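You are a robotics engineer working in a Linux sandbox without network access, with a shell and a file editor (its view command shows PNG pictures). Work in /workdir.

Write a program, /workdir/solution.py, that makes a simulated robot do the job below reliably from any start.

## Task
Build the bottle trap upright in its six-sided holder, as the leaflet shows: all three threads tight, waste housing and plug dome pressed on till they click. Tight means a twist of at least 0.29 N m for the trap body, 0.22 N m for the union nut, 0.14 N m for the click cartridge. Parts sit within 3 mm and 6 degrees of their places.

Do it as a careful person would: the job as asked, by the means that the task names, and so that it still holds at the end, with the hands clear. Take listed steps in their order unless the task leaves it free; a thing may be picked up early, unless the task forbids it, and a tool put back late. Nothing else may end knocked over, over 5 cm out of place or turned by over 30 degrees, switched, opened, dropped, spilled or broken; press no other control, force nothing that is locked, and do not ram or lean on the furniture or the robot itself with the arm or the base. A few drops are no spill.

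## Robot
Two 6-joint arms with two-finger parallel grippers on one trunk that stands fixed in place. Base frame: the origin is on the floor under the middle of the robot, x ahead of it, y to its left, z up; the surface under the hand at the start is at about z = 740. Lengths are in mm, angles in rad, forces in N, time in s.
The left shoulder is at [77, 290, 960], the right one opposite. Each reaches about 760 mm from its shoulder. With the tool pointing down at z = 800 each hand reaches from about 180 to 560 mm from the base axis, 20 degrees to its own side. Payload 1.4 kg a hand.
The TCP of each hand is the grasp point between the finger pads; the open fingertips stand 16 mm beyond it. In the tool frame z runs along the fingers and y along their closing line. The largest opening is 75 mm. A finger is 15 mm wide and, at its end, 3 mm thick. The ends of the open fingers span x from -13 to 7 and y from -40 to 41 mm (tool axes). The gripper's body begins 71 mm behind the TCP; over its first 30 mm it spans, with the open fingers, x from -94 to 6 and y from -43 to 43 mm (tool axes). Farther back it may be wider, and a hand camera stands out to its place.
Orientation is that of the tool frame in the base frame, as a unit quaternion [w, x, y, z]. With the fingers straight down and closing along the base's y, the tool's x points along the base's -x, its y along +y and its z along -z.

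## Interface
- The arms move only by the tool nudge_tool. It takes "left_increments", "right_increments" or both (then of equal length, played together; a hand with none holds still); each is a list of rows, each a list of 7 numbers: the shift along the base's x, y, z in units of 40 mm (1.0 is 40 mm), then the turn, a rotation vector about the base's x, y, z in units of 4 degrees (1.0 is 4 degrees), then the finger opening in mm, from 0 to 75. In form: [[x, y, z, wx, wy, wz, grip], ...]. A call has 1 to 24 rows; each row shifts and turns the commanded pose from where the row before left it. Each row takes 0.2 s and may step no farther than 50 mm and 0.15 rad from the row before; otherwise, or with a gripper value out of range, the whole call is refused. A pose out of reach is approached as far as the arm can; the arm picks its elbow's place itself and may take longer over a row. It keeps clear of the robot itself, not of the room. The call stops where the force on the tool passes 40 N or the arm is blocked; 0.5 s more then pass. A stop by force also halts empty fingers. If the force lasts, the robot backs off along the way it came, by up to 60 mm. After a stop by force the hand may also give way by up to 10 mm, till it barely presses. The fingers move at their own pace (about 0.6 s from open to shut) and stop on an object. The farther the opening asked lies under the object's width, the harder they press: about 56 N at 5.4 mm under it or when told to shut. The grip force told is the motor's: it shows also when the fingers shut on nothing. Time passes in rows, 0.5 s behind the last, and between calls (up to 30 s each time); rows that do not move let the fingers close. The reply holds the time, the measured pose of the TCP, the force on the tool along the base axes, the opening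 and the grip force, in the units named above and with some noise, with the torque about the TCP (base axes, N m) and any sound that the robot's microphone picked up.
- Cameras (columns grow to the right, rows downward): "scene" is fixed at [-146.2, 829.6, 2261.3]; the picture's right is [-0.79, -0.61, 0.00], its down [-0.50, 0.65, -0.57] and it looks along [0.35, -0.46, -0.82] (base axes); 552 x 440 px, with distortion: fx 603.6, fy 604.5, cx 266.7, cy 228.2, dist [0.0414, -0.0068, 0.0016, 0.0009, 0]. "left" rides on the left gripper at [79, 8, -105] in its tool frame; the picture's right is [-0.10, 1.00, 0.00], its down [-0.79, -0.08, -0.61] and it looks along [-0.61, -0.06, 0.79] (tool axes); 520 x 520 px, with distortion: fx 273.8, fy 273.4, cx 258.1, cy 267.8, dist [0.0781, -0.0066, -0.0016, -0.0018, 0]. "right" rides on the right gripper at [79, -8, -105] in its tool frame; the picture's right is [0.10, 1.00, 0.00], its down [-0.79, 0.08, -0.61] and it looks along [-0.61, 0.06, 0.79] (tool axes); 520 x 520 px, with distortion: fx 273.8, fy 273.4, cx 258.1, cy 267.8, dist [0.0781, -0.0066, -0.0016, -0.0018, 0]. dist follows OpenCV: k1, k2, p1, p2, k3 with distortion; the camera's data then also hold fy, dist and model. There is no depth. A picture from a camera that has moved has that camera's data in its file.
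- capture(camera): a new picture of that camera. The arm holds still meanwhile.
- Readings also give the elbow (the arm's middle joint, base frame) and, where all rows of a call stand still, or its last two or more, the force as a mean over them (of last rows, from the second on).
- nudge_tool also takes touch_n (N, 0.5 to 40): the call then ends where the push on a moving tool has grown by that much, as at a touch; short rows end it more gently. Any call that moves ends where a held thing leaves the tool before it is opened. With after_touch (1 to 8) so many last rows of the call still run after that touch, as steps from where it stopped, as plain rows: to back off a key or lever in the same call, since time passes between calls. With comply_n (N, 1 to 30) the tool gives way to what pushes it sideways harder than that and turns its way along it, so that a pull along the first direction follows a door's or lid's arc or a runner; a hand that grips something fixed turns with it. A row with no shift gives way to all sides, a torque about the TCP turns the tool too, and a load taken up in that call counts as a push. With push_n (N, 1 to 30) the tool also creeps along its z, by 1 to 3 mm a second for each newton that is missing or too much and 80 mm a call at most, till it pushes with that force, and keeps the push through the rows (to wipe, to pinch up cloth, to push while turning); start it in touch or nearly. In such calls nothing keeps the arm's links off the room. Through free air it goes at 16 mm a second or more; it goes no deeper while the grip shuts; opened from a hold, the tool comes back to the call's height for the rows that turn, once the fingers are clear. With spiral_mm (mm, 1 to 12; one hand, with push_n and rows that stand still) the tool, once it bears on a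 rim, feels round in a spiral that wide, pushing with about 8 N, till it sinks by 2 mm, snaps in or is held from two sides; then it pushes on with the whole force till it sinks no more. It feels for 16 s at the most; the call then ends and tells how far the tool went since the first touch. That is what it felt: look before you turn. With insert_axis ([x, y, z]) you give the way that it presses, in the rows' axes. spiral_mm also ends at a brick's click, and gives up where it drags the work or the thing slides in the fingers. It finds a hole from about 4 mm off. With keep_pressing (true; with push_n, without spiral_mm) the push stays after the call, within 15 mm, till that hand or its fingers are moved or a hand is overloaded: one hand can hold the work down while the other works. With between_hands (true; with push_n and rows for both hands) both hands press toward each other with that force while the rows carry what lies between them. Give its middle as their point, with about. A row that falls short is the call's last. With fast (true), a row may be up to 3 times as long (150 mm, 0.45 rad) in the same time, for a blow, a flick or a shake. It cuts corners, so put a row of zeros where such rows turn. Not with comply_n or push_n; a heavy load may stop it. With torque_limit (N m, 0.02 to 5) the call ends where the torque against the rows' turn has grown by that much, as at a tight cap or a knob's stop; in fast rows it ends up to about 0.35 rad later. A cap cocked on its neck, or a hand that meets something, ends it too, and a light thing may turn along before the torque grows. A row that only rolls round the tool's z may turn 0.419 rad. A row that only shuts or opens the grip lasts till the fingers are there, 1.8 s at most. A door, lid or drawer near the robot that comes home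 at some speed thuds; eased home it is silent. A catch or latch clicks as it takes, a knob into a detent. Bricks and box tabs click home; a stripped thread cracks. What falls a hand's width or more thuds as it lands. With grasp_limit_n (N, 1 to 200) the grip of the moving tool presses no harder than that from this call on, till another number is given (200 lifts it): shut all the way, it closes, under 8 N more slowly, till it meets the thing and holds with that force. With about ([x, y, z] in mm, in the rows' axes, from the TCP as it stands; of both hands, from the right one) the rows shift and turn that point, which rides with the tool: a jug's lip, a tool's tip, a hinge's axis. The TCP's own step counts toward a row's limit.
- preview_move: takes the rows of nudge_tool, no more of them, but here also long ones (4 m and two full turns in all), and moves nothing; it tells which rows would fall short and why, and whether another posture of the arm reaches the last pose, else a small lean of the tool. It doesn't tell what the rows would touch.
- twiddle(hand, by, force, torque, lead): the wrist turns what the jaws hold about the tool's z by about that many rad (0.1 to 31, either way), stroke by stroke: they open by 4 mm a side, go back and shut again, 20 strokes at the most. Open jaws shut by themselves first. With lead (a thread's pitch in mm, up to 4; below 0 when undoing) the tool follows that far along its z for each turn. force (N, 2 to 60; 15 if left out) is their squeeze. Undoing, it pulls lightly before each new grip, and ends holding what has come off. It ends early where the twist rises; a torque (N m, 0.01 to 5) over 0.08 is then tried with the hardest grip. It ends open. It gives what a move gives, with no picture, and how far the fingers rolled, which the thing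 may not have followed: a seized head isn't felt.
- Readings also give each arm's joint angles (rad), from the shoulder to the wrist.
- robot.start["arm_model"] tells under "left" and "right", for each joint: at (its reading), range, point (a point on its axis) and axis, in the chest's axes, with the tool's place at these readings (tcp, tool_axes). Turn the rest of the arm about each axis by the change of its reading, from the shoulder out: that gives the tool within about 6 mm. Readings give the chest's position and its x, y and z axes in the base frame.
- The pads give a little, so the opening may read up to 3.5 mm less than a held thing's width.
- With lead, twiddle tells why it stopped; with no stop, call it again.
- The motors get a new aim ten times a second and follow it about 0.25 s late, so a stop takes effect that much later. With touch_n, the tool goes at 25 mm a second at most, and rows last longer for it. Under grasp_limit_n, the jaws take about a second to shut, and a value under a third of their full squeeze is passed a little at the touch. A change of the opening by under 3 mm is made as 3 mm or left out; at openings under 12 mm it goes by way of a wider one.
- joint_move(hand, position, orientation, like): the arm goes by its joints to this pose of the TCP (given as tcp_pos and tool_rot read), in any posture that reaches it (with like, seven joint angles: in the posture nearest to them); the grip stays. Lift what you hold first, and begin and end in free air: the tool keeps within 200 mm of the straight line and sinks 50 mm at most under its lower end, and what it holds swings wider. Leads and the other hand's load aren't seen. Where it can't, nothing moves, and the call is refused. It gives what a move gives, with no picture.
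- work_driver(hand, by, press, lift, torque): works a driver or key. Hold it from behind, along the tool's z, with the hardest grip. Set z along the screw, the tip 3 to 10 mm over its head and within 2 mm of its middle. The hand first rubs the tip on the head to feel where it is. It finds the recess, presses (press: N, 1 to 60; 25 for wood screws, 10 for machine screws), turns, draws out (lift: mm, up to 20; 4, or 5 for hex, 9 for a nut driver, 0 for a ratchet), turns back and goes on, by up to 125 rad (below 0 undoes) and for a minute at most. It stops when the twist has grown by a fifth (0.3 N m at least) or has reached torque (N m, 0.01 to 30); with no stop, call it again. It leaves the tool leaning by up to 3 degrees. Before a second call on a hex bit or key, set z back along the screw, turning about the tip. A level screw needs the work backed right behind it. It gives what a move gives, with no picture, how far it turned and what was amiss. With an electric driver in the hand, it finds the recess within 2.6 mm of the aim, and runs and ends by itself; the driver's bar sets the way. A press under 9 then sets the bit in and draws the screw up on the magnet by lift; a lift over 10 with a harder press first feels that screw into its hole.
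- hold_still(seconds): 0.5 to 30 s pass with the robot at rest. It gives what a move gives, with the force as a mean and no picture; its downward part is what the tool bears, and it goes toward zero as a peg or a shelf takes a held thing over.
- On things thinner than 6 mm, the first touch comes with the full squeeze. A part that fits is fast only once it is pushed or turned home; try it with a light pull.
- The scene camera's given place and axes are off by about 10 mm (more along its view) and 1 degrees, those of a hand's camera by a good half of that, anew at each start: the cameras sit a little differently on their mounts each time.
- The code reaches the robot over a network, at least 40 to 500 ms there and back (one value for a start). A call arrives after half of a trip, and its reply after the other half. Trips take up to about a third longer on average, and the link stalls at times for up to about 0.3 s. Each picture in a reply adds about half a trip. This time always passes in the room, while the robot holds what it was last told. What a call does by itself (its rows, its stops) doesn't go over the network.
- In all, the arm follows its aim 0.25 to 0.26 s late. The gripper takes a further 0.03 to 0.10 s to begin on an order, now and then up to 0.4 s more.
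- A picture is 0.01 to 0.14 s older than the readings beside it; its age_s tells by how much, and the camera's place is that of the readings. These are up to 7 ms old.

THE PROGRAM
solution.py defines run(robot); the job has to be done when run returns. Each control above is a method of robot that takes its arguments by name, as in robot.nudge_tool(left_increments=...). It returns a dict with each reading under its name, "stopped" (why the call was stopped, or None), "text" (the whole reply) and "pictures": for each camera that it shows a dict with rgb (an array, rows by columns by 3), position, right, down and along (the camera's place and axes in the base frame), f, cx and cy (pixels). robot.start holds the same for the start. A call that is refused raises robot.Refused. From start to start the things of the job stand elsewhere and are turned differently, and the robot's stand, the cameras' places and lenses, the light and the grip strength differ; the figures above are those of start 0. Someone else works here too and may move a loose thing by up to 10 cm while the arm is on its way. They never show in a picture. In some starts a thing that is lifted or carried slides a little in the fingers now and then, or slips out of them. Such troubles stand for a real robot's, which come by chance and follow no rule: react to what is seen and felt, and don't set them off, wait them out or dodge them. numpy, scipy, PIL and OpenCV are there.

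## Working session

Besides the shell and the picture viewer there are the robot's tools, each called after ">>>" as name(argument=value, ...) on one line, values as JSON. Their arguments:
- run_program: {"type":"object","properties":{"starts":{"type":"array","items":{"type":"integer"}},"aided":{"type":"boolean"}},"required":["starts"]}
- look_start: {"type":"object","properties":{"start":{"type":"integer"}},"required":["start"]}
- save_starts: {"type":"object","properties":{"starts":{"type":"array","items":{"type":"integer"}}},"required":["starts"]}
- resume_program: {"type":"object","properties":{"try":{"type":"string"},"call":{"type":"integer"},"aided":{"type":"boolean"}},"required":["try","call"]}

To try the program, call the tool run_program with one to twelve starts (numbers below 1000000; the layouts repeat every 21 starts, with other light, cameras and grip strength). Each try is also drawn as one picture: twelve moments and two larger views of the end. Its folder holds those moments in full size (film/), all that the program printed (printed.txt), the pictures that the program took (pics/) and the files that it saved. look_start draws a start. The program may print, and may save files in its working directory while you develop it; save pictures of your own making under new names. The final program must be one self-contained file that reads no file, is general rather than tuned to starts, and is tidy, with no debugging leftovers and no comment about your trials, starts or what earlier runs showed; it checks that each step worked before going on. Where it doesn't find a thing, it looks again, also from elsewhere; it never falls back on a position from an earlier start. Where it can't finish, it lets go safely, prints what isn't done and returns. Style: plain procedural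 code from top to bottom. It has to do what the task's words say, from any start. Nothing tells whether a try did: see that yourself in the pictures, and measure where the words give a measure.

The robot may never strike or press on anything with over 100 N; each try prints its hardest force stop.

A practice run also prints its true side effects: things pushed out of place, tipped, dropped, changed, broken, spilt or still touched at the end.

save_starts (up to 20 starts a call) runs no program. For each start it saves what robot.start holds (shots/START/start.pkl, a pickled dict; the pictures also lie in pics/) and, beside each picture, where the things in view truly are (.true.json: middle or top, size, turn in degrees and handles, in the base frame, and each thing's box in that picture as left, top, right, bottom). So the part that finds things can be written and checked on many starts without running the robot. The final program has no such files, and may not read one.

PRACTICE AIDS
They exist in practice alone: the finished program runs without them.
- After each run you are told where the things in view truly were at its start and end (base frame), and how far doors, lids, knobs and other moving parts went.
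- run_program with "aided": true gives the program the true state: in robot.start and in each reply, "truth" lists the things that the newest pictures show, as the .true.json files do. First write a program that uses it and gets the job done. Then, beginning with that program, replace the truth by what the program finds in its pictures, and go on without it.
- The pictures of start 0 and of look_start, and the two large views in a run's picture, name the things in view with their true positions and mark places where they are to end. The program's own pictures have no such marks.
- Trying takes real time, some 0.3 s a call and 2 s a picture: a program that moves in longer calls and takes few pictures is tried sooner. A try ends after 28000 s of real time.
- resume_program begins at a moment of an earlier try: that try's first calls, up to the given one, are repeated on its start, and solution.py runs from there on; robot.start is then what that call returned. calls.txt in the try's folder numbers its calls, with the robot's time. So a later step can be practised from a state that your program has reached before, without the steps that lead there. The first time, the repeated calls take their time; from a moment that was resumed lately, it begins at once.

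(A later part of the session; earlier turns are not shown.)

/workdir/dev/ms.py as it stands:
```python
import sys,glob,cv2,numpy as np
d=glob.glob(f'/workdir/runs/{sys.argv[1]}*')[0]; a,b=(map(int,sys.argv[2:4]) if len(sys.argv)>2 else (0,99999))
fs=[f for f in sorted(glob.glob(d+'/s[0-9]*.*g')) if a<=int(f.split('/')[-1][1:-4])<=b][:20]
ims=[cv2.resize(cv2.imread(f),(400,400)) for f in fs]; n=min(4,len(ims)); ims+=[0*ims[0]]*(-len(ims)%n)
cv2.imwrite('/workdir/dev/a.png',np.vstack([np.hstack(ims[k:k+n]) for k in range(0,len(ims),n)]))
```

```bash
cd /workdir/dev; cat src/75_handle.py; ./sm.sh 071
```

```text
# ---------------------------------------------------------------- taking and bringing parts

# Parts that may stand askew in the tower: a height on the part, how far that point strays, and by how many degrees the part leans.
PLAY_IN_TOWER = {"tube": (25, 0.8, 1.1), "cartridge": (58, 2.5, 2)}


def spread_in(axes, shifts, turns):
    """The covariance of a pose that may stray by so much along and about some axes."""
    both = np.kron(np.eye(2), axes)
    return both @ np.diag(np.r_[shifts, np.array(turns) * DEG] ** 2) @ both.T


def steer(hand, goal, step=5.0):
    """Goes straight to a pose, allowing for how far the tool now trails its command."""
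    (at, R), command = here(hand), aim(hand)
    return go_straight(hand, (command[0] + goal[0] - at, goal[1] @ R.T @ command[1]), step)


def settle(hand, goal, within=(0.5, 0.5, 0.8), tries=6):
    """Corrects the command till the readings say that the tool is at the goal."""
    for _ in range(tries):
        (at, R), command = here(hand), aim(hand)
        if norm((goal[0] - at) / within) < 1 or norm(command[0] - at) > 6:
            break
        if follow(hand, [(command[0] + 0.6 * (goal[0] - at), turn(0.4 * turn_vector(goal[1] @ R.T)) @ command[1])])["stopped"]:
            break


def see_resting(view, name, pose, within):
    """Finds a part on the table near a pose."""
    plumb = abs(pose[1][2, 2]) > 0.995
    turns = [0.3, 0.3, 8 if name in ("cup", "body") else 0.01] if plumb else [3, 3, 8]
    angles = (0, -20, 20, -10, 10, 30) if within > 4 and (name in ("cup", "body") or not plumb) else (0,)
    anchor = PARTS[name].height / 2
    guesses = [(centre_of(name, pose), rz(a * DEG) @ pose[1]) for a in angles]
    fit = locate([view], part_outline(name, anchor=anchor), guesses, spread_in(np.eye(3), [within / 2, within / 2, 2], turns))
    fit.pose = place(fit.pose, -anchor * UP), fit.pose[1]
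    return fit


def slid_guesses(pose, tool_pose, angles):
    """A held part's pose when it has swung between the finger pads by each of some angles."""
    pivot = place(tool_pose, PAD)
    return [(pivot + R @ (pose[0] - pivot), R @ pose[1]) for R in (turn(a * DEG * tool_pose[1][:, 1]) for a in angles)]


def see_held(view, name):
    """Finds a part between the fingers: where it should be, unless it clearly has slid."""
    pose, outline = compose(view.tool, S.hold[view.hand].pose), part_outline(name)
    loose = 3 if by_wall(name) else 0.3
    kept = locate([view], outline, [pose], spread_in(view.tool[1], [1, loose / 3, 1], [loose / 2] * 3))
    slid = locate([view], outline, slid_guesses(pose, view.tool, (0, -7, 7)), spread_in(view.tool[1], [5, loose, 5], [loose, 5, loose]))
    return slid if slid.support > kept.support + 0.08 else kept


def top_of(name):
    return PARTS[name].height if name in PARTS else HOLDER_TOP


def tower():
    return [("holder", S.fixed["holder"])] + [(name, S.places[name]) for name in S.built]


def screens(name, others):
    """The parts at the tower that may hide some of the named one."""
    return [entry for entry in dict(tower() + list(others)).items() if entry[0] not in (name, "holder")]


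def register(view, others):
    """Corrects a picture's camera by where it shows the tower, past other parts; gives the correction."""
    firm = [entry for entry in tower() if entry[0] not in ("tube", "washer", "cartridge", *dict(others))]
    top = place(firm[-1][1], top_of(firm[-1][0]) * UP)

    def outline(eye):
        curves = []
        for name, at in firm[-4:]:
            points, tangents = part_outline(name, screens(name, others), at, spacing=4)(place(invert(at), eye + top))
            curves.append((place(at, points) - top, tangents @ at[1].T))
        return [np.vstack(c) for c in zip(*curves)]

    fit = locate([view], outline, [(top, np.eye(3))], spread_in(np.eye(3), [3] * 3, [0.4] * 3))
    if fit.support < 0.5:
        wide = locate([view], outline, [(top, np.eye(3))], spread_in(np.eye(3), [10, 10, 4], [0.5] * 3))
        fit = wide if wide.support > fit.support + 0.07 else fit
    view.registered = fit.support > 0.35 and fit.count > 20
    shift = (top - fit.pose[0]) * view.registered
    view.pose, view.tool = (view.pose[0] + shift, view.pose[1]), (view.tool[0] + shift, view.tool[1])
    return shift


def see_in_tower(views, name, guesses, anchor, others, spread):
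    """Finds a part at the tower; the spread is that of the point at the height anchor on its axis."""
    outline = part_outline(name, screens(name, others), guesses[0], anchor)
    fit = locate(views, outline, [(place(pose, anchor * UP), pose[1]) for pose in guesses], spread)
    fit.point, fit.pose = fit.pose[0], (place(fit.pose, -anchor * UP), fit.pose[1])
    return fit


def upright_spread(name, shift, lean):
    return spread_in(np.eye(3), [shift] * 3, [lean, lean, 3 if name in ("holder", "cup", "body") else 0.01])


def watch(hand, target, worker):
    """Takes a hand to where its camera sees a target from the side of the other hand, which goes through the worker poses."""
    other = OTHER[hand]
    its_balls = np.vstack([arm_balls(other, pose, hand_balls(other, 75)) for pose in worker])
    its_sight = bearing(target - place(worker[0], mount(other)[0]))
    nearest, balls, choices = surroundings(obstacles()), hand_balls(hand, S.gap[hand]), []
    for heading in np.arange(0, 360, 10) * DEG:
        for distance, tilt in ((190, 52), (220, 52), (220, 64), (260, 52), (260, 64), (320, 52), (320, 64), (400, 52)):
            pose = viewpoint(hand, target, tool(heading, tilt * DEG), distance, (0, -0.3))
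            if slack(hand, pose) > 0.08:
                own = arm_balls(hand, pose, balls)
                sight = np.linspace(place(pose, mount(hand)[0]), target, 12)[:-3]
                if apart(own, its_balls) > 45 and nearest(own) > 20 and apart(np.c_[sight, 0 * sight[:, 0]], its_balls) > 10:
                    unbarred = 0.4 + (nearest(np.c_[sight - np.linspace(0, 30, 9)[:, None] * UP, 0 * sight[:, 0]]) > 3)
                    choices.append((abs(np.sin(heading - its_sight)) * unbarred / distance * min(slack(hand, pose), 0.35) ** 0.5, pose))
    for _, pose in sorted(choices, key=lambda choice: -choice[0])[:3]:
        if find_way(hand, inverse(hand, S.command[hand], True), motor_joints(hand, pose)):
            travel(hand, pose)
            S.watcher = hand
            return
    park(hand)


def look_at_tower(hand, others):
    """Pictures of the tower from a hand and from the other one, if it watches, and how the first had to be corrected."""
    views = [look(hand)]
    if S.watcher == OTHER[hand]:
        views.append(look(S.watcher))
        hide_hand(views[1], hand, S.fixed["holder"][0])
    shifts = [register(view, others) for view in views]
    return [view for view in views if view.registered or view.hand == hand], shifts[0]


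def see_over_mate(views, name, pose, mate):
    """Finds the held part at the tower. It may have slid in the fingers, or have swung far if it has met a rim."""
    spread, fits = spread_in(views[0].tool[1], [5, 2, 5], [1, 3, 1]), []
    for angles in (0, -5, 5), (-13, 13, -20, 20, -27, 27):
        fits.append(see_in_tower(views, name, slid_guesses(pose, views[0].tool, angles), 0, [mate], spread))
        if fits[0].support > 0.45:
            break
    return fits[-1] if fits[-1].support > fits[0].support + 0.07 else fits[0]


def line_up(name, hand, yaw, hover, within, looks):
    """Steers the held part, by what the cameras show, till it hovers over the one that it goes on.

    Gives the tool's pose at which the part's foot would be level with that one's top, and true over it.
    """
    mate = PARTS[name].mate
    base, carried = dict(tower())[mate], None
    for trial in range(looks):
        pose = compose(here(hand), carried or S.hold[hand].pose)
        views, shift = look_at_tower(hand, [(name, pose)])
        pose = pose if carried else (pose[0] + shift, pose[1])
        anchor, *doubt = PLAY_IN_TOWER[mate] if mate in PLAY_IN_TOWER and not carried else (top_of(mate), 0.8, 0.5)
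        lower = see_in_tower(views, mate, [base], anchor, [(name, pose)], upright_spread(mate, *doubt))
        lower.point = place(lower.pose, top_of(mate) * UP)
        if carried:
            upper = see_in_tower(views, name, [pose], 0, [(mate, lower.pose)], upright_spread(name, 1.2, 0.7))
        else:
            upper = see_over_mate(views, name, pose, (mate, lower.pose))
        if min(lower.support, upper.support) < 0.22:
            raise Trouble(f"the {name} doesn't show over the {mate}")
        if upper.support > 0.5 and views[0].registered:
            S.hold[hand].pose = compose(invert(views[0].tool), upper.pose)
        base, carried = lower.pose, compose(invert(here(hand)), upper.pose)
        R = swing(upper.pose[1][:, 2], base[1][:, 2] if mate == "tube" else UP) @ upper.pose[1]
        R = {"cup": base[1] @ rz(yaw), "body": seat_pose(name, yaw)[1]}.get(name, R)
        goal, axis = compose((lower.point, R), invert(carried)), R[:, 2]
        hover = max(hover, 1.5 - place(invert(carried), FINGER[2:5])[:, 2].min() * by_wall(name))
        miss = (upper.point - lower.point - hover * axis) @ R
        if trial == looks - 1 or trial and norm(miss[:2]) < within and abs(miss[2]) < 0.3 * hover + 0.5:
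            break
        above = goal[0] + (hover if trial else max(hover + 2, 9)) * axis, goal[1]
        steer(hand, above)
        settle(hand, above, (within, within, 1.5))
    return goal, axis


def lower(hand, start, axis, depth, free=0.0):
    """Lowers the tool along an axis, steering it for the first free mm; gives how far it got."""
    done, sag = 0.0, (aim(hand)[0] - here(hand)[0]) @ axis
    top = aim(hand)[0] @ axis + (start[0] - here(hand)[0]) @ axis
    while done < depth + 2.5:
        at, R = aim(hand)
        miss = start[0] - here(hand)[0]
        aside = 0.6 * (miss - (miss @ axis) * axis) * (done <= free)
        done += 5 if free + 6 < done < depth - 8 or done < free - 8 else 2.5
        reply = follow(hand, [(at + aside + (top - done - at @ axis) * axis, R)])
        if (here(hand)[0] - aim(hand)[0]) @ axis + sag > 3.8 or reply[hand + "_contact_force"] @ axis > 15 or reply["stopped"]:
            break
    return (start[0] - here(hand)[0]) @ axisTraceback (most recent call last):
  File "<stdin>", line 4, in <module>
FileNotFoundError: [Errno 2] No such file or directory: '/workdir/runs/071/log.txt'
```

```bash
cd /workdir/dev; cat sm.sh lg.sh; ls ../runs | grep 071; ./sm.sh 071_start108 071_start109 071_start116 071_start119
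```

```text
#!/bin/bash
# sm.sh RUN : one-line-per-step summary
python3 - "$@" <<'PY'
import sys,re
for run in sys.argv[1:]:
    out=[]
    for l in open(f'/workdir/runs/{run}/log.txt'):
        w=l.split()
        if len(w)<2 or not w[0].isdigit(): continue
        if w[1]=='=====' and w[2]=='build_in': out.append(f'| {w[0]} {w[3].upper()}')
        elif w[1]=='=====' and w[2]=='shift_part': out.append('mv:'+w[3])
        elif w[1]=='taken' and w[2]=='False': out.append(f'miss@{w[0]}')
        elif w[1]=='lowered': out.append('L' if float(w[2])>float(w[4])-3 else f'l{float(w[2]):.0f}')
        elif w[1]=='PRESS': out.append('PR')
        elif w[1]=='SEAT': out.append('s'+w[3][1:])
        elif w[1]=='TROUBLE': out.append(f'TR@{w[0]}')
        elif w[1]=='FIND': out.append(f'FIND@{w[0]}')
        elif w[1]=='screwed': out.append(w[3]+'deg')
        elif w[1]=='pressed': out.append('click' if w[2]=='True' else 'NOCLICK')
        elif w[1]=='!!' and 'snap' not in l:
            t='F!'+w[0] if 'force' in l else 'oa' if 'other arm' in l else 'rb' if "robot's body" in l else '!'+w[0]
            if t!=out[-1] if out else True: out.append(t)
        elif w[1]=='END': out.append(f'| END {w[0]} {w[3]}')
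    print(run,' '.join(out))
PY
#!/bin/bash
# lg.sh RUN from to [pattern to drop]
awk -v a=$2 -v b=$3 '$1+0>=a && $1+0<=b' /workdir/runs/$1/log.txt | grep -v "${4:-^$}" | sed 's/  */ /g; s/\[ /[/g; s/ \]/]/g' | cut -c1-${W:-200}
071_start108
071_start109
071_start110
071_start111
071_start112
071_start113
071_start114
071_start115
071_start116
071_start118
071_start119
071_start96
071_start108 | 85 CUP mv:cartridge l10 L s.75 | 174 SEAL s.48 s.47 | 218 BODY mv:body l10 mv:body l9 !298 FIND@303 TR@354 | 354 BODY FIND@354 TR@399 | 399 BODY FIND@399 TR@443 | 443 BODY FIND@443 TR@487 | 487 BODY FIND@487 TR@535 | 535 BODY FIND@535 TR@580 | END 582 cpu1036
071_start109 | 86 CUP L s.72 | 139 SEAL s.49 s.50 | 176 BODY mv:body miss@195 mv:body miss@216 mv:body l10 L s.62 742deg s.68 | 365 TUBE L s.55 | 423 WASHER L s.75 | 480 NUT L s.65 736deg s.73 | 604 HOUSING L click s.60 | 676 GASKET s.58 s.58 | 735 STRAINER !751 TR@751 | 751 STRAINER FIND@751 mv:strainer miss@818 L s.41 | 861 CARTRIDGE mv:cartridge L !909 TR@909 | 909 CARTRIDGE FIND@909 l-9 TR@958 !961 l6 | 977 CARTRIDGE TR@1004 L | 1023 CARTRIDGE mv:cartridge L TR@1066 l11 | 1086 CARTRIDGE TR@1101 l8 | 1120 CARTRIDGE miss@1126 TR@1142 l9 | END 1161 cpu291
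071_start116 | 86 CUP L s.72 | 146 SEAL s.50 s.51 | 189 BODY mv:body l11 L s.59 734deg s.83 | 338 TUBE L s.56 | 391 WASHER L s.72 | 451 NUT L s.64 736deg s.76 | 580 HOUSING L click s.61 | 656 GASKET s.57 s.57 | 696 STRAINER L s.59 | 750 CARTRIDGE l22 L s.64 !861 !1057 TR@1068 464deg s.79 | 1139 DOME mv:dome l7 L click s.45 | END 1254 cpu178
071_start119 | 85 CUP L s.72 | 122 SEAL s.52 s.52 | 162 BODY mv:body l9 mv:body miss@215 mv:body L FIND@255 miss@265 L s.63 TR@410 TR@479 TR@553 TR@623 | END 624 cpu162
```

```bash
cd /workdir/dev; W=170 ./lg.sh 071_start108 218 306
```

```text
 218 reg r [-0.8 0.1 -0.4] 0.85/170
 218 reg l [-2. -1.5 0.5] 0.57/234
 218 see seal 0.47(0.40)/152 moved [0.9 -0.6 0.1] at [0.9 -0.6 54.1] lean [1.2 -0.2] T[seal [511.0, -226.0] yaw -174.0 tilt 0 z [792.0, 796.0]]
 218 SEAT seal 0.47 [0.9 -0.6 0.1] [1.2 -0.2]
 218 ===== build_in body t407 cpu82
 218 direct body 4 0.00
 218 ===== shift_part body t407 cpu83
 218 move body 0.00 [320. -80. 740.]
 218 move body 0.20 [307. -114. 770.]
 218 take body right 0 [-99. 78. 0.] q2 0.84
 222 resting body 14 0.84/176 [-1.2 0.6 0.6] [1. 0.8 0.4] T[body [686.0, -160.0] yaw -142.0 tilt 92 z [725.0, 806.0]]
 231 resting body 4 0.71/187 [0.7 -1.7 1.] [-0.1 0.1 -0.1] T[body [686.0, -160.0] yaw -142.0 tilt 92 z [725.0, 806.0]]
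 238 resting body 4 0.70/187 [-0.5 0.2 -0.6] [-0.1 -0. -0.1] T[body [686.0, -160.0] yaw -142.0 tilt 92 z [725.0, 806.0]]
 248 held body 0.62/185 [-0.3 -0.4 1.1] [0. 0.1 -0.1] gap 39.6 T[body [670.0, -164.0] yaw -142.0 tilt 92 z [773.0, 853.0]]
 248 taken True gap 39.6
 259 lowered 9.7 of 14.0 at [328.4 -51. 775.3] lag [-2.3 3.5 -6.] F [-1.0, -1.4, 4.7] T [0.04, 0.04, -0.06] gap 39.6
 263 resting body 20 0.84/178 [-0.5 -3.5 3.1] [-0.3 -1.1 0.8] T[body [314.0, -80.0] yaw 160.0 tilt 92 z [725.0, 808.0]]
 263 direct body 116 0.00
 263 ===== shift_part body t481 cpu88
 263 move body 0.76 [360. 200. 740.]
 263 take body left 0 [106. -48. 0.] q2 1.83
 268 resting body 14 0.69/287 [3.3 0.9 -1.9] [-0.8 0.2 -0.3] T[body [314.0, -80.0] yaw 160.0 tilt 92 z [725.0, 808.0]]
 275 resting body 4 0.64/278 [-0.8 -1.7 -0.] [0.2 -0.5 0.4] T[body [314.0, -80.0] yaw 160.0 tilt 92 z [725.0, 808.0]]
 280 held body 0.55/208 [-0.2 0. 1.5] [0. 0. 0.] gap 39.2 T[body [319.0, -61.0] yaw 161.0 tilt 92 z [773.0, 853.0]]
 280 taken True gap 39.2
 295 lowered 9.1 of 14.0 at [362. 203.9 813.5] lag [0. 0.2 -2.6] F [-1.0, 0.9, 4.2] T [0.15, -0.13, -0.03] gap 39.2
 298 !! None heard: thud, thud
 299 resting body 20 0.12/259 [-6.4 11.8 -0.7] [-0. -0. -0.] T[body [159.0, 932.0] yaw 38.0 tilt 125 z [-2.0, 118.0]]
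 299 direct body 195 0.91
 299 take body right 0 [120. 37. 0.] q2 1.21
 303 resting body 14 0.06/286 [-5.4 10.2 0.7] [-0. -0. -0.6] T[body [44.0, 1127.0] yaw 165.0 tilt 92 z [-15.0, 68.0]]
 303 FIND AGAIN body [360. 200. 740.] T[body [44.0, 1127.0] yaw 165.0 tilt 92 z [-15.0, 68.0]]
```

```bash
cd /workdir/dev; python3 ms.py 071_start108 218 306
```

```text
(no output)
```

View /workdir/dev/a.png

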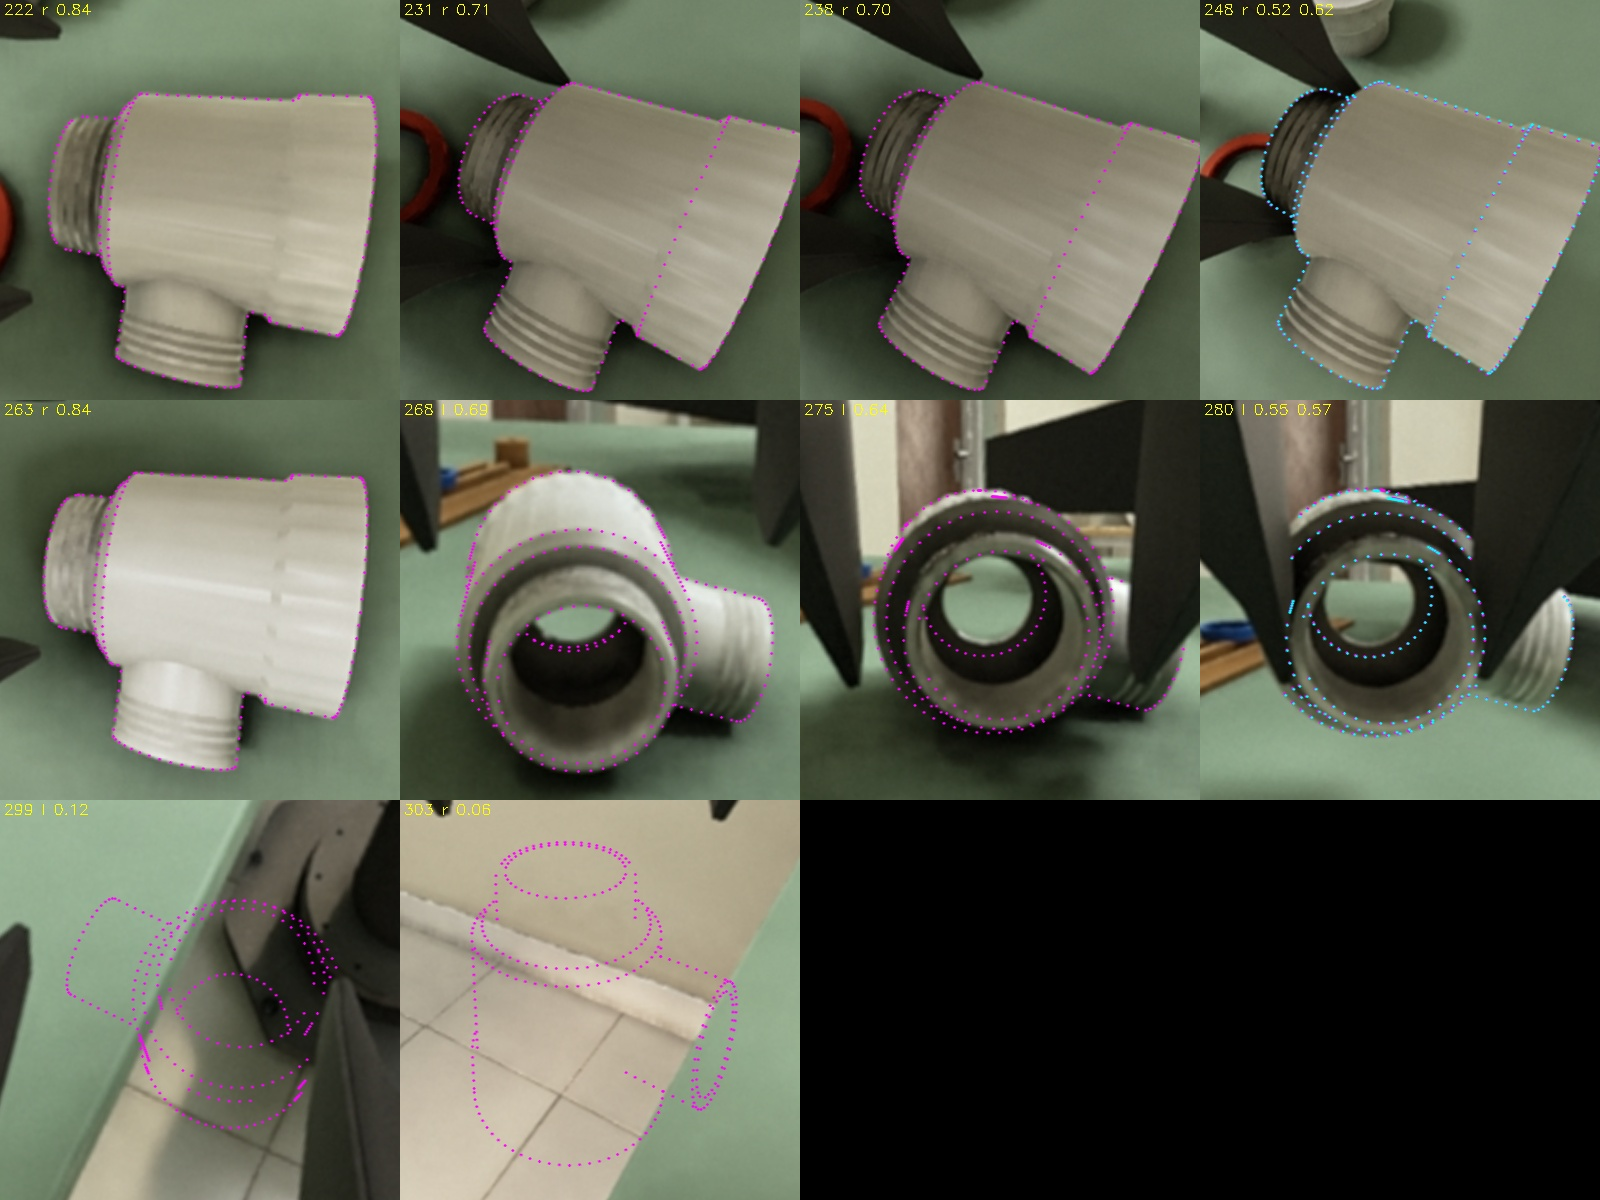

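```bash
cd /workdir/dev; cat rc.py; sed -n 275,305p ../runs/071_start108/calls.txt | cut -c1-260; ls ../runs/071_start108 | head -80 | tr '\n' ' '
```

```text
exec(open('lr.py').read())
import sys
# rc.py RUN state hand from to : tool positions, lag and force
run,st,h,a,b=sys.argv[1],int(sys.argv[2]),sys.argv[3],int(sys.argv[4]),int(sys.argv[5]); load(run,st); np.set_printoptions(precision=1)
for r in pickle.load(open(rdir(run)+'/rec.pkl','rb')):
    if a<=r[1]<=b:
        if r[0]=='n': t=true_pose(h,r[2][h]); c=true_pose(h,r[3][h]); print(r[1],t[0],'lag',c[0]-t[0],turn_vector(c[1]@t[1].T)/DEG,'F',np.array(r[4][h][0]))
        elif r[2]==h: print(r[1],'   pic',true_pose(h,r[5])[0],'reg',r[3])
275 508.4 s capture
276 510.1 s nudge_tool
277 511.8 s nudge_tool
278 513.2 s nudge_tool
279 514.8 s nudge_tool
280 515.3 s capture
281 521.6 s nudge_tool
282 523.0 s nudge_tool
283 524.8 s nudge_tool
284 525.9 s nudge_tool
285 527.1 s nudge_tool
286 528.2 s nudge_tool
287 529.4 s nudge_tool
288 530.5 s nudge_tool
289 531.7 s nudge_tool
290 532.9 s nudge_tool
291 534.1 s nudge_tool
292 535.3 s nudge_tool
293 536.5 s nudge_tool
294 537.6 s nudge_tool
295 538.8 s nudge_tool
296 539.9 s nudge_tool
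297 541.7 s nudge_tool
298 543.7 s nudge_tool
299 544.1 s capture
300 548.5 s nudge_tool
301 554.4 s nudge_tool
302 556.6 s nudge_tool
303 557.1 s capture
304 559.2 s nudge_tool
305 560.6 s nudge_tool
calls.txt film film.png log.txt pics printed.txt rec.pkl s0089.jpg s0098.jpg s0101.jpg s0105.jpg s0123.jpg s0126.jpg s0135.jpg s0141.jpg s0146.jpg s0147.jpg s0149.jpg s0150.jpg s0154.jpg s0155.jpg s0173.jpg s0174.jpg s0179.jpg s0184.jpg s0194.jpg s0198.jpg s0199.jpg s0202.jpg s0203.jpg s0211.jpg s0212.jpg s0222.jpg s0231.jpg s0238.jpg s0248.jpg s0263.jpg s0268.jpg s0275.jpg s0280.jpg s0299.jpg s0303.jpg solution.py state_141.pkl state_172.pkl state_174.pkl state_194.pkl state_214.pkl state_216.pkl state_218.pkl state_263.pkl state_354.pkl state_399.pkl state_443.pkl state_487.pkl state_535.pkl state_85.pkl 
```

```bash
cd /workdir/dev; cat src/55_world.py src/65_survey.py; ls ../shots | tr '\n' ' '; cat dv.py | head -60
```

```text
# ---------------------------------------------------------------- what stands on the table

# Blocks (middle, half size, turn) that make up the holder and the rack.
FIXED_BLOCKS = {"holder": [([0, 0, 3], [50, 70, 3.5], 0)] + [([0, 0, 10], [20.9, 36.1, 9], k * np.pi / 3) for k in range(3)],
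                "rack": [([0, 0, 3], [40, 120, 3.5], 0), ([0, 17.5, 10], [12, 93, 4], 0), ([0, -102, 14], [13, 13, 13], 0)]}
LEAFLET_LEAN, LEAFLET_HALF = 0.35, 210.0
TRUNK, TRUNK_HALF = np.array([0, 0, 830.0]), np.array([160, 430, 30.0])  # the slab that carries the arms


def part_blocks(name, pose):
    """Cylinders that cover a part."""
    blocks = []
    for piece in shifted(PARTS[name].pieces, pose):
        for (r0, z0, _), (r1, z1, _) in zip(piece.profile, np.roll(piece.profile, -1, 0)):
            if z1 > z0 + 1.5:
                blocks.append(((place(piece.pose, [0, 0, (z0 + z1) / 2]), piece.pose[1]), [max(r0, r1)] * 2 + [(z1 - z0) / 2], True))
    return blocks


def fixed_blocks(name):
    return [(compose(S.fixed[name], (middle, rz(yaw))), half, False) for middle, half, yaw in FIXED_BLOCKS[name]]


def seat_pose(name, yaw=0.0, above=0.0):
    return compose(S.fixed["holder"], ([0, 0, PARTS[name].seat + above], rz(yaw)))


def parts_before(name):
    return list(PARTS)[:list(PARTS).index(name)]


def obstacles(but=(), turn_of=None):
    """Blocks that cover everything the arms could hit, but for the named things: now, or when a part's turn has come."""
    blocks = [((TRUNK, np.eye(3)), TRUNK_HALF + 13, False)] + [((shoulder(hand) - 35 * UP, np.eye(3)), [70, 70, 85], True) for hand in SIDE]
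    if S.unseen:
        blocks.append(((np.array([0, 0, TABLE]), np.eye(3)), [1000, 1000, PARTS["tube"].height], False))
    for name, pose in S.fixed.items():
        if name == "leaflet" and name not in but:
            blocks.append((compose(pose, ([57, 0, 130], ry(LEAFLET_LEAN))), [10, 215, 145] + S.leaflet_doubt, False))
        elif name not in but:
            blocks += fixed_blocks(name)
    for name, pose in S.places.items():
        if name not in but:
            due = turn_of and name in parts_before(turn_of) and name not in S.built
            blocks += part_blocks(name, seat_pose(name, OUTLET) if due else pose)
    return blocks


def part_balls(name, pose):
    """Balls that roughly cover a part."""
    balls = []
    for (middle, axes), (radius, _, half), _ in part_blocks(name, pose):
        size = min(radius, max(half, 4))
        rim = [(radius - size) * level(a) for a in np.arange(8) * np.pi / 4]
        balls += [[*(middle + axes @ (at + [0, 0, z])), size] for at in rim for z in {size - half, 0, half - size} if z == 0 or half > size]
    return np.array(balls)
# ---------------------------------------------------------------- finding the parts

def view_of(target, distance, earlier=()):
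    """Takes a picture of a spot on the table, from a side from which the earlier ones don't show it."""
    under = TRUNK_HALF[:2] + 60 - [target[0], abs(target[1])]
    if under.min() > 0:
        target = target + ([under[0], 0, 0] if under[0] < under[1] else [0, under[1] * np.sign(target[1]), 0])
    sights = [unit(target - view.pose[0]) for view in earlier if norm(target - view.pose[0]) < 1.5 * distance and in_sight(view, pixels(view, [target]))[0]]
    choices = []
    for hand in (hand for hand in SIDE if target[1] * SIDE[hand] > -150):
        room = room_for(hand)
        for aside in np.arange(-75, 76, 15) * DEG:
            for tilt, farther in ((-15, 1), (0, 1), (12, 1), (24, 1), (36, 1), (0, 1.25), (24, 1.25), (36, 1.25), (36, 1.6), (48, 1.6), (48, 2.1)):
                pose = viewpoint(hand, target, tool(bearing(target - shoulder(hand)) + aside, tilt * DEG), farther * distance, (0, -0.45))
                if slack(hand, pose) > 0.1 and room(pose) > 30:
                    eye = place(pose, mount(hand)[0])
                    novelty = min([norm(unit(target - eye) - seen) for seen in sights] + [0.6]) + unscreened(eye, target + 10 * UP)
                    choices.append((2 * novelty - farther - 0.1 * abs(aside) - 0.01 * abs(tilt - 24) - norm(target - shoulder(hand)) / 2000, hand, pose))
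    if not choices:
        raise Trouble("a spot on the table can't be looked at")
    _, hand, pose = max(choices, key=lambda choice: choice[0])
    S.grip[hand] = 75.0
    travel(hand, pose)
    return look(hand)


def look_round(earlier=()):
    """Pictures of all the table round the holder, of each spot from two new sides."""
    views = []
    for y in (400, 135, -135, -400):
        for x in (-160, -160, 140, 140):
            views.append(view_of(place(S.fixed["holder"], [x, y, 0]), 320, [*earlier, *views]))
            learn_from(views[-1])
    return views
0 1 10 11 12 13 14 15 16 17 18 19 2 20 21 22 23 24 25 26 27 28 29 3 30 31 32 33 34 35 36 37 38 39 4 5 6 7 8 9 96 for _f in ('core','dbg'): exec(compile(open(f'/workdir/dev/{_f}.py').read(),f'/workdir/dev/{_f}.py','exec'))
```

```bash
cd /workdir/dev; cat src/66_find.py
```

```text
# How each paint differs from the table's, as logarithms of red over green and of green over blue.
PAINTS = {"table": (0, 0), "plain": (0.13, -0.09), "wood": (0.4, 0.32), "red": (1.1, 0.29), "blue": (-0.4, -0.68), "brass": (0.41, 1.26)}
# What gives a part away, as paint_spots takes it. The tube mirrors the table, but its mouth is dark.
PATCHES = {"plain": ("plain", 22, 17, 52, 12), "seal": ("black", 12, 27.5, 42, 3), "tube": ("black", 98, 5, 24, 4), "washer": ("blue", 14, 18, 36, 2),
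           "gasket": ("red", 6, 25, 42, 2), "cartridge": ("brass", 14, 6, 32, 2)}


def shows(view, points):
    """Which points of space are in a picture's free part."""
    return in_sight(view, pixels(view, points)) & ((points - view.pose[0]) @ view.pose[1][:, 2] > 20)


def table_grid(cell):
    x, y = np.meshgrid(np.arange(-360, 381, cell), np.arange(-600, 601, cell), indexing="ij")
    return place(S.fixed["holder"], np.dstack([x, y, 0 * x]))


def paint(view, name):
    """Where a picture shows one of the paints, or black."""
    if not hasattr(view, "paints"):
        logs = np.log(cv2.GaussianBlur(view.rgb.astype(np.float32), (0, 0), 1) + 6)
        spots = table_grid(15)[6:-14, 6:-6].reshape(-1, 3)
        spots = spots[shows(view, spots)]
        logs -= np.median(sample(logs, pixels(view, spots)) if len(spots) > 20 else logs[:200].reshape(-1, 3), 0)
        view.paints = cdist((logs[..., :2] - logs[..., 1:]).reshape(-1, 2), list(PAINTS.values())).argmin(1).reshape(view.hidden.shape).astype(np.uint8)
        view.black = logs.max(2) < -1.0
    return np.float32(view.black if name == "black" else view.paints == list(PAINTS).index(name))


def colour_of(name):
    return PATCHES.get(name, PATCHES["plain"])[0]


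def unexplained(view, colour, known):
    """Where a picture shows a paint, but not on one of the known parts."""
    mask = SimpleNamespace(**{**vars(view), "hidden": paint(view, colour)})
    for name in (name for name in known if colour in (colour_of(name), "plain")):
        for pose, (radius, _, half), _ in part_blocks(name, S.places[name]):
            hide(mask, place(pose, [radius * level(a) + z * UP for a in np.arange(8) * np.pi / 4 for z in (-half, half)]), 0)
    return mask.hidden


def stencil(view, name):
    """A picture in which nothing but one paint shows."""
    return SimpleNamespace(**{**vars(view), "store": {"planes": cv2.GaussianBlur(np.dstack([40 * paint(view, name)] * 3), (0, 0), 1.2)}})


def leaflet_outline(eye):
    """The leaflet's lower edge and the lower ends of its sides."""
    slope = ry(LEAFLET_LEAN)[:, 2]
    foot = [([0, y, 0], [0, 1, 0]) for y in np.linspace(-LEAFLET_HALF, LEAFLET_HALF, 30)]
    sides = [(up * slope + [0, y, 0], slope) for y in (-LEAFLET_HALF, LEAFLET_HALF) for up in np.arange(4, 70, 4)]
    return [np.array(column, float) for column in zip(*foot, *sides)]


def find_leaflet(views):
    """Finds the leaflet by where it covers the table."""
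    start = S.fixed["leaflet"]
    line = place(start, [[20, y, 20] for y in range(-300, 301, 50)])
    views = sorted(views, key=lambda view: -shows(view, line).sum())[:8]
    masks = [stencil(view, "table") for view in views]
    guesses = [(start[0], start[1] @ rz(a * DEG)) for a in sorted(range(-20, 21, 4), key=abs)]
    S.fixed["leaflet"] = locate(masks, leaflet_outline, guesses, spread_in(start[1], [30, 75, 0.5], [0.1, 0.1, 3])).pose
    S.leaflet_doubt = np.zeros(3)


def unscreened(eye, points):
    """Which points neither the leaflet nor the robot's trunk covers, seen from a place."""
    ends = np.array([(TRUNK + side * (TRUNK_HALF + 4) - eye) / (points - eye + 1e-6) for side in (-1, 1)])
    past_trunk = np.maximum(ends.min(0).max(-1), 0) > np.minimum(ends.max(0).min(-1), 1)
    page = invert(compose(S.fixed["leaflet"], (np.zeros(3), ry(LEAFLET_LEAN))))
    eye, points = place(page, eye), place(page, points)
    crossing = eye + (points - eye) * (eye[0] / np.minimum(eye[0] - points[..., :1], -1e-6))
    return past_trunk & ((points[..., 0] < 0) | (np.abs(crossing[..., 1]) > LEAFLET_HALF + 5))


def paint_spots(views, known, colour, height, radius, clear, count):
    """The places at a height over the table where the pictures agree on a ring of paint with none at the distance clear round it."""
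    cell = 5
    grid = table_grid(cell) + height * UP
    total, weights = 0, 0.1
    for view in views:
        sight = view.pose[0] - grid
        weight = shows(view, grid) * unscreened(view.pose[0], grid) * (sight[..., 2] / norm(sight)) ** 2 * (300 / np.maximum(norm(sight), 250)) ** 2
        total, weights = total + weight * sample(unexplained(view, colour, known), pixels(view, grid)), weights + weight
    plan = cv2.GaussianBlur(np.float32(total / weights), (0, 0), 0.6)
    cells = np.dstack(np.indices(plan.shape)[::-1])
    ring, round_it = ([sample(plan, cells + r / cell * level(a)[:2]) for a in np.arange(12) * np.pi / 6] for r in (radius, clear))
    page = place(invert(S.fixed["leaflet"]), grid)
    free = (page[..., 0] < -5) | (np.abs(page[..., 1]) > LEAFLET_HALF + 15)
    scores = (free * (np.mean(ring, 0) - np.percentile(round_it, 75, 0))).ravel()
    grid, paints = grid.reshape(-1, 3), (free * plan ** 3).ravel() + 1e-9
    spots = [grid[k] for k in peaks(scores, grid, 0.9 * clear, count) if scores[k] > max(0.25 * scores.max(), 0.05)]
    for _ in range(3):
        spots = [np.average(grid, 0, paints * (norm(grid - spot) < 0.9 * clear)) for spot in spots]
    return spots


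def paint_share(views, masks, points):
    """For a grid of points, the share of the pictures in which a mask covers each; few pictures count for less."""
    total, count = 0, 0.7
    for view, mask in zip(views, masks):
        seen = shows(view, points) & unscreened(view.pose[0], points)
        total, count = total + seen * sample(mask, pixels(view, points)), count + seen
    return total / count * (points[..., 2] > TABLE - 4)


def ring_guess(views, name, known):
    """Where and at what lean a ring covers its paint best: its middle and its turn. Random guesses are bred for that."""
    masks = [cv2.GaussianBlur(unexplained(view, colour_of(name), known), (0, 0), 1.5) for view in views]
    radius, random = PATCHES[name][2], np.random.default_rng(0)
    top = max(pose[0][2] + top_of(other) for other, pose in tower()) + 60
    grid = np.vstack([table_grid(5) + z * UP for z in np.arange(3, top - TABLE, 7)])
    chances = paint_share(views, masks, grid).ravel() ** 6 + 1e-12
    turns = Rotation.random(12000, random_state=0)
    middles = grid.reshape(-1, 3)[random.choice(len(chances), len(turns), p=chances / chances.sum())] + turns.apply([radius, 0, 0])
    for noise in (3, 2, 1.5, 1, 0.7, 0):
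        rims = radius * CIRCLE @ np.swapaxes(turns.as_matrix(), 1, 2)
        on, within, without = (paint_share(views, masks, middles[:, None] + size * rims) for size in (1, 0.6, 1.4))
        best = np.repeat(np.argsort((within + without - np.sqrt(on)).mean(1))[:100], 20)
        middles = middles[best] + noise * random.normal(size=(len(best), 3))
        turns = Rotation.from_rotvec(noise / radius * random.normal(size=(len(best), 3))) * turns[best]
    axis = turns[0].apply(UP)
    return middles[0], swing(UP, axis * np.sign(axis[2]))


def rest_poses(name, fallen):
    """The ways in which a part may rest on the table: its turns, its middle's height, and by how many degrees its lean may differ."""
    part, yaws = PARTS[name], np.arange(0, 360, 15) * DEG
    turns = yaws[:4] if name == "cup" else yaws if name == "body" else [0]
    upright = [([rz(yaw) @ rx(flip) for yaw in turns], part.height / 2, 0.5) for flip in (0, np.pi)]
    lying = [([rz(yaw) @ rx(np.pi / 2 + part.slope) @ rz(roll) for yaw in yaws], part.lying, 7 if name == "cartridge" else 4 if fallen else 2)
             for roll in ((-0.25, np.pi + 0.25) if name == "body" else (0,))]
    leaning = [([swing(UP, UP + 0.35 * level(yaw)) for yaw in yaws[::3]], 0.47 * part.height + 0.3 * part.radius, 7)]
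    if not fallen:
        return lying if name in LYING else upright[:1]
    if name == "cartridge":
        return lying
    return upright[:1 if by_wall(name) or name == "tube" else 2] + lying * (part.height > 15) + leaning * (part.height < 60)


def ground_under(spot):
    """The height of the table, the rack's rails or the wooden plates at a spot."""
    tops = [pose[0][2] + half[2] for pose, half, _ in fixed_blocks("holder") + fixed_blocks("rack")[:2]
            if (np.abs(place(invert(pose), spot))[:2] < np.add(half[:2], 3)).all()]
    return max([TABLE] + tops)


def best_views(views, spot, radius):
    """The few nearest pictures that show all of a spot from above."""
    ring = spot + radius * np.array([level(a) for a in np.arange(6)] + [UP])
    merits = [(shows(view, ring) & unscreened(view.pose[0], ring)).mean() ** 3 * (view.pose[0] - spot)[2] / max(norm(view.pose[0] - spot), 200) ** 2
              for view in views]
    return [views[k] for k in np.argsort(merits)[::-1][:3] if merits[k] > 0.4 * max(merits)]


def fit_resting(views, name, spot, turns, height, lean):
    """Fits a part that rests in one of some turns with its middle near a spot."""
    part = PARTS[name]
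    middle = np.array([*spot[:2], ground_under(spot) + height])
    views = best_views(views, middle, part.radius)
    if not views:
        return SimpleNamespace(score=0)
    spread = spread_in(np.eye(3), [7, 7, max(2, 0.7 * lean)], [lean, lean, 8 if len(turns) > 1 else 0.01])
    outline = part_outline(name, anchor=part.height / 2, spacing=4)
    fit = locate(views, outline, [(middle, R) for R in turns], spread)
    alone = [fit_pose([view], outline, fit.pose, [2] * 3 + [DEG] * 3, (3, 1.5)) for view in views]
    fit.score = np.average([own.support for own in alone], weights=[own.count + 1 for own in alone]) - 0.005 * fit.strayed
    fit.score -= 0.06 * (lean > 1 and standing(fit.pose))
    if name in RINGS:
        share = paint_share(views, [paint(view, colour_of(name)) for view in views], place(fit.pose, PATCHES[name][2] * CIRCLE)).mean()
        fit.score *= min(share / 0.3, 1)
    fit.pose = place(fit.pose, -part.height / 2 * UP), fit.pose[1]
    return fit


def find_parts(views, names, fallen=False, least=0.35):
    """Finds parts in pictures of the table, the clearest first, away from those that are known; gives the names of those not found."""
    finds, sought, known = [], {}, [name for name in S.places if name not in names]
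    for name in names:
        for rest in rest_poses(name, fallen):
            patch = PATCHES[name if name in PATCHES and (name != "tube" or rest[1] > PARTS[name].radius) else "plain"]
            sought.setdefault(patch, []).append((name, rest))
    for patch, rests in sought.items():
        for spot in paint_spots(views, known, *patch):
            if all(norm((spot - centre_of(other, S.places[other]))[:2]) > 15 for other in known):
                finds += [(fit_resting(views, name, spot, *rest), name) for name, rest in rests]
            for view in views:
                view.store.clear()
    for name in (name for name in names if fallen and name in RINGS):
        middle, R = ring_guess(views, name, known)
        finds += [(fit_resting(views, name, middle, [R @ rx(flip)], middle[2] - ground_under(middle), 4), name) for flip in (0, np.pi)[:2 - by_wall(name)]]
    missing = list(names)
    for fit, name in sorted(finds, key=lambda find: -find[0].score):
        alike = [centre_of(other, pose) for other, pose in S.places.items() if other not in missing and colour_of(other) == colour_of(name)]
        if name in missing and fit.score > least and all(norm((centre_of(name, fit.pose) - at)[:2]) > 35 for at in alike):
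            S.places[name] = fit.pose
            missing.remove(name)
    return missing
```

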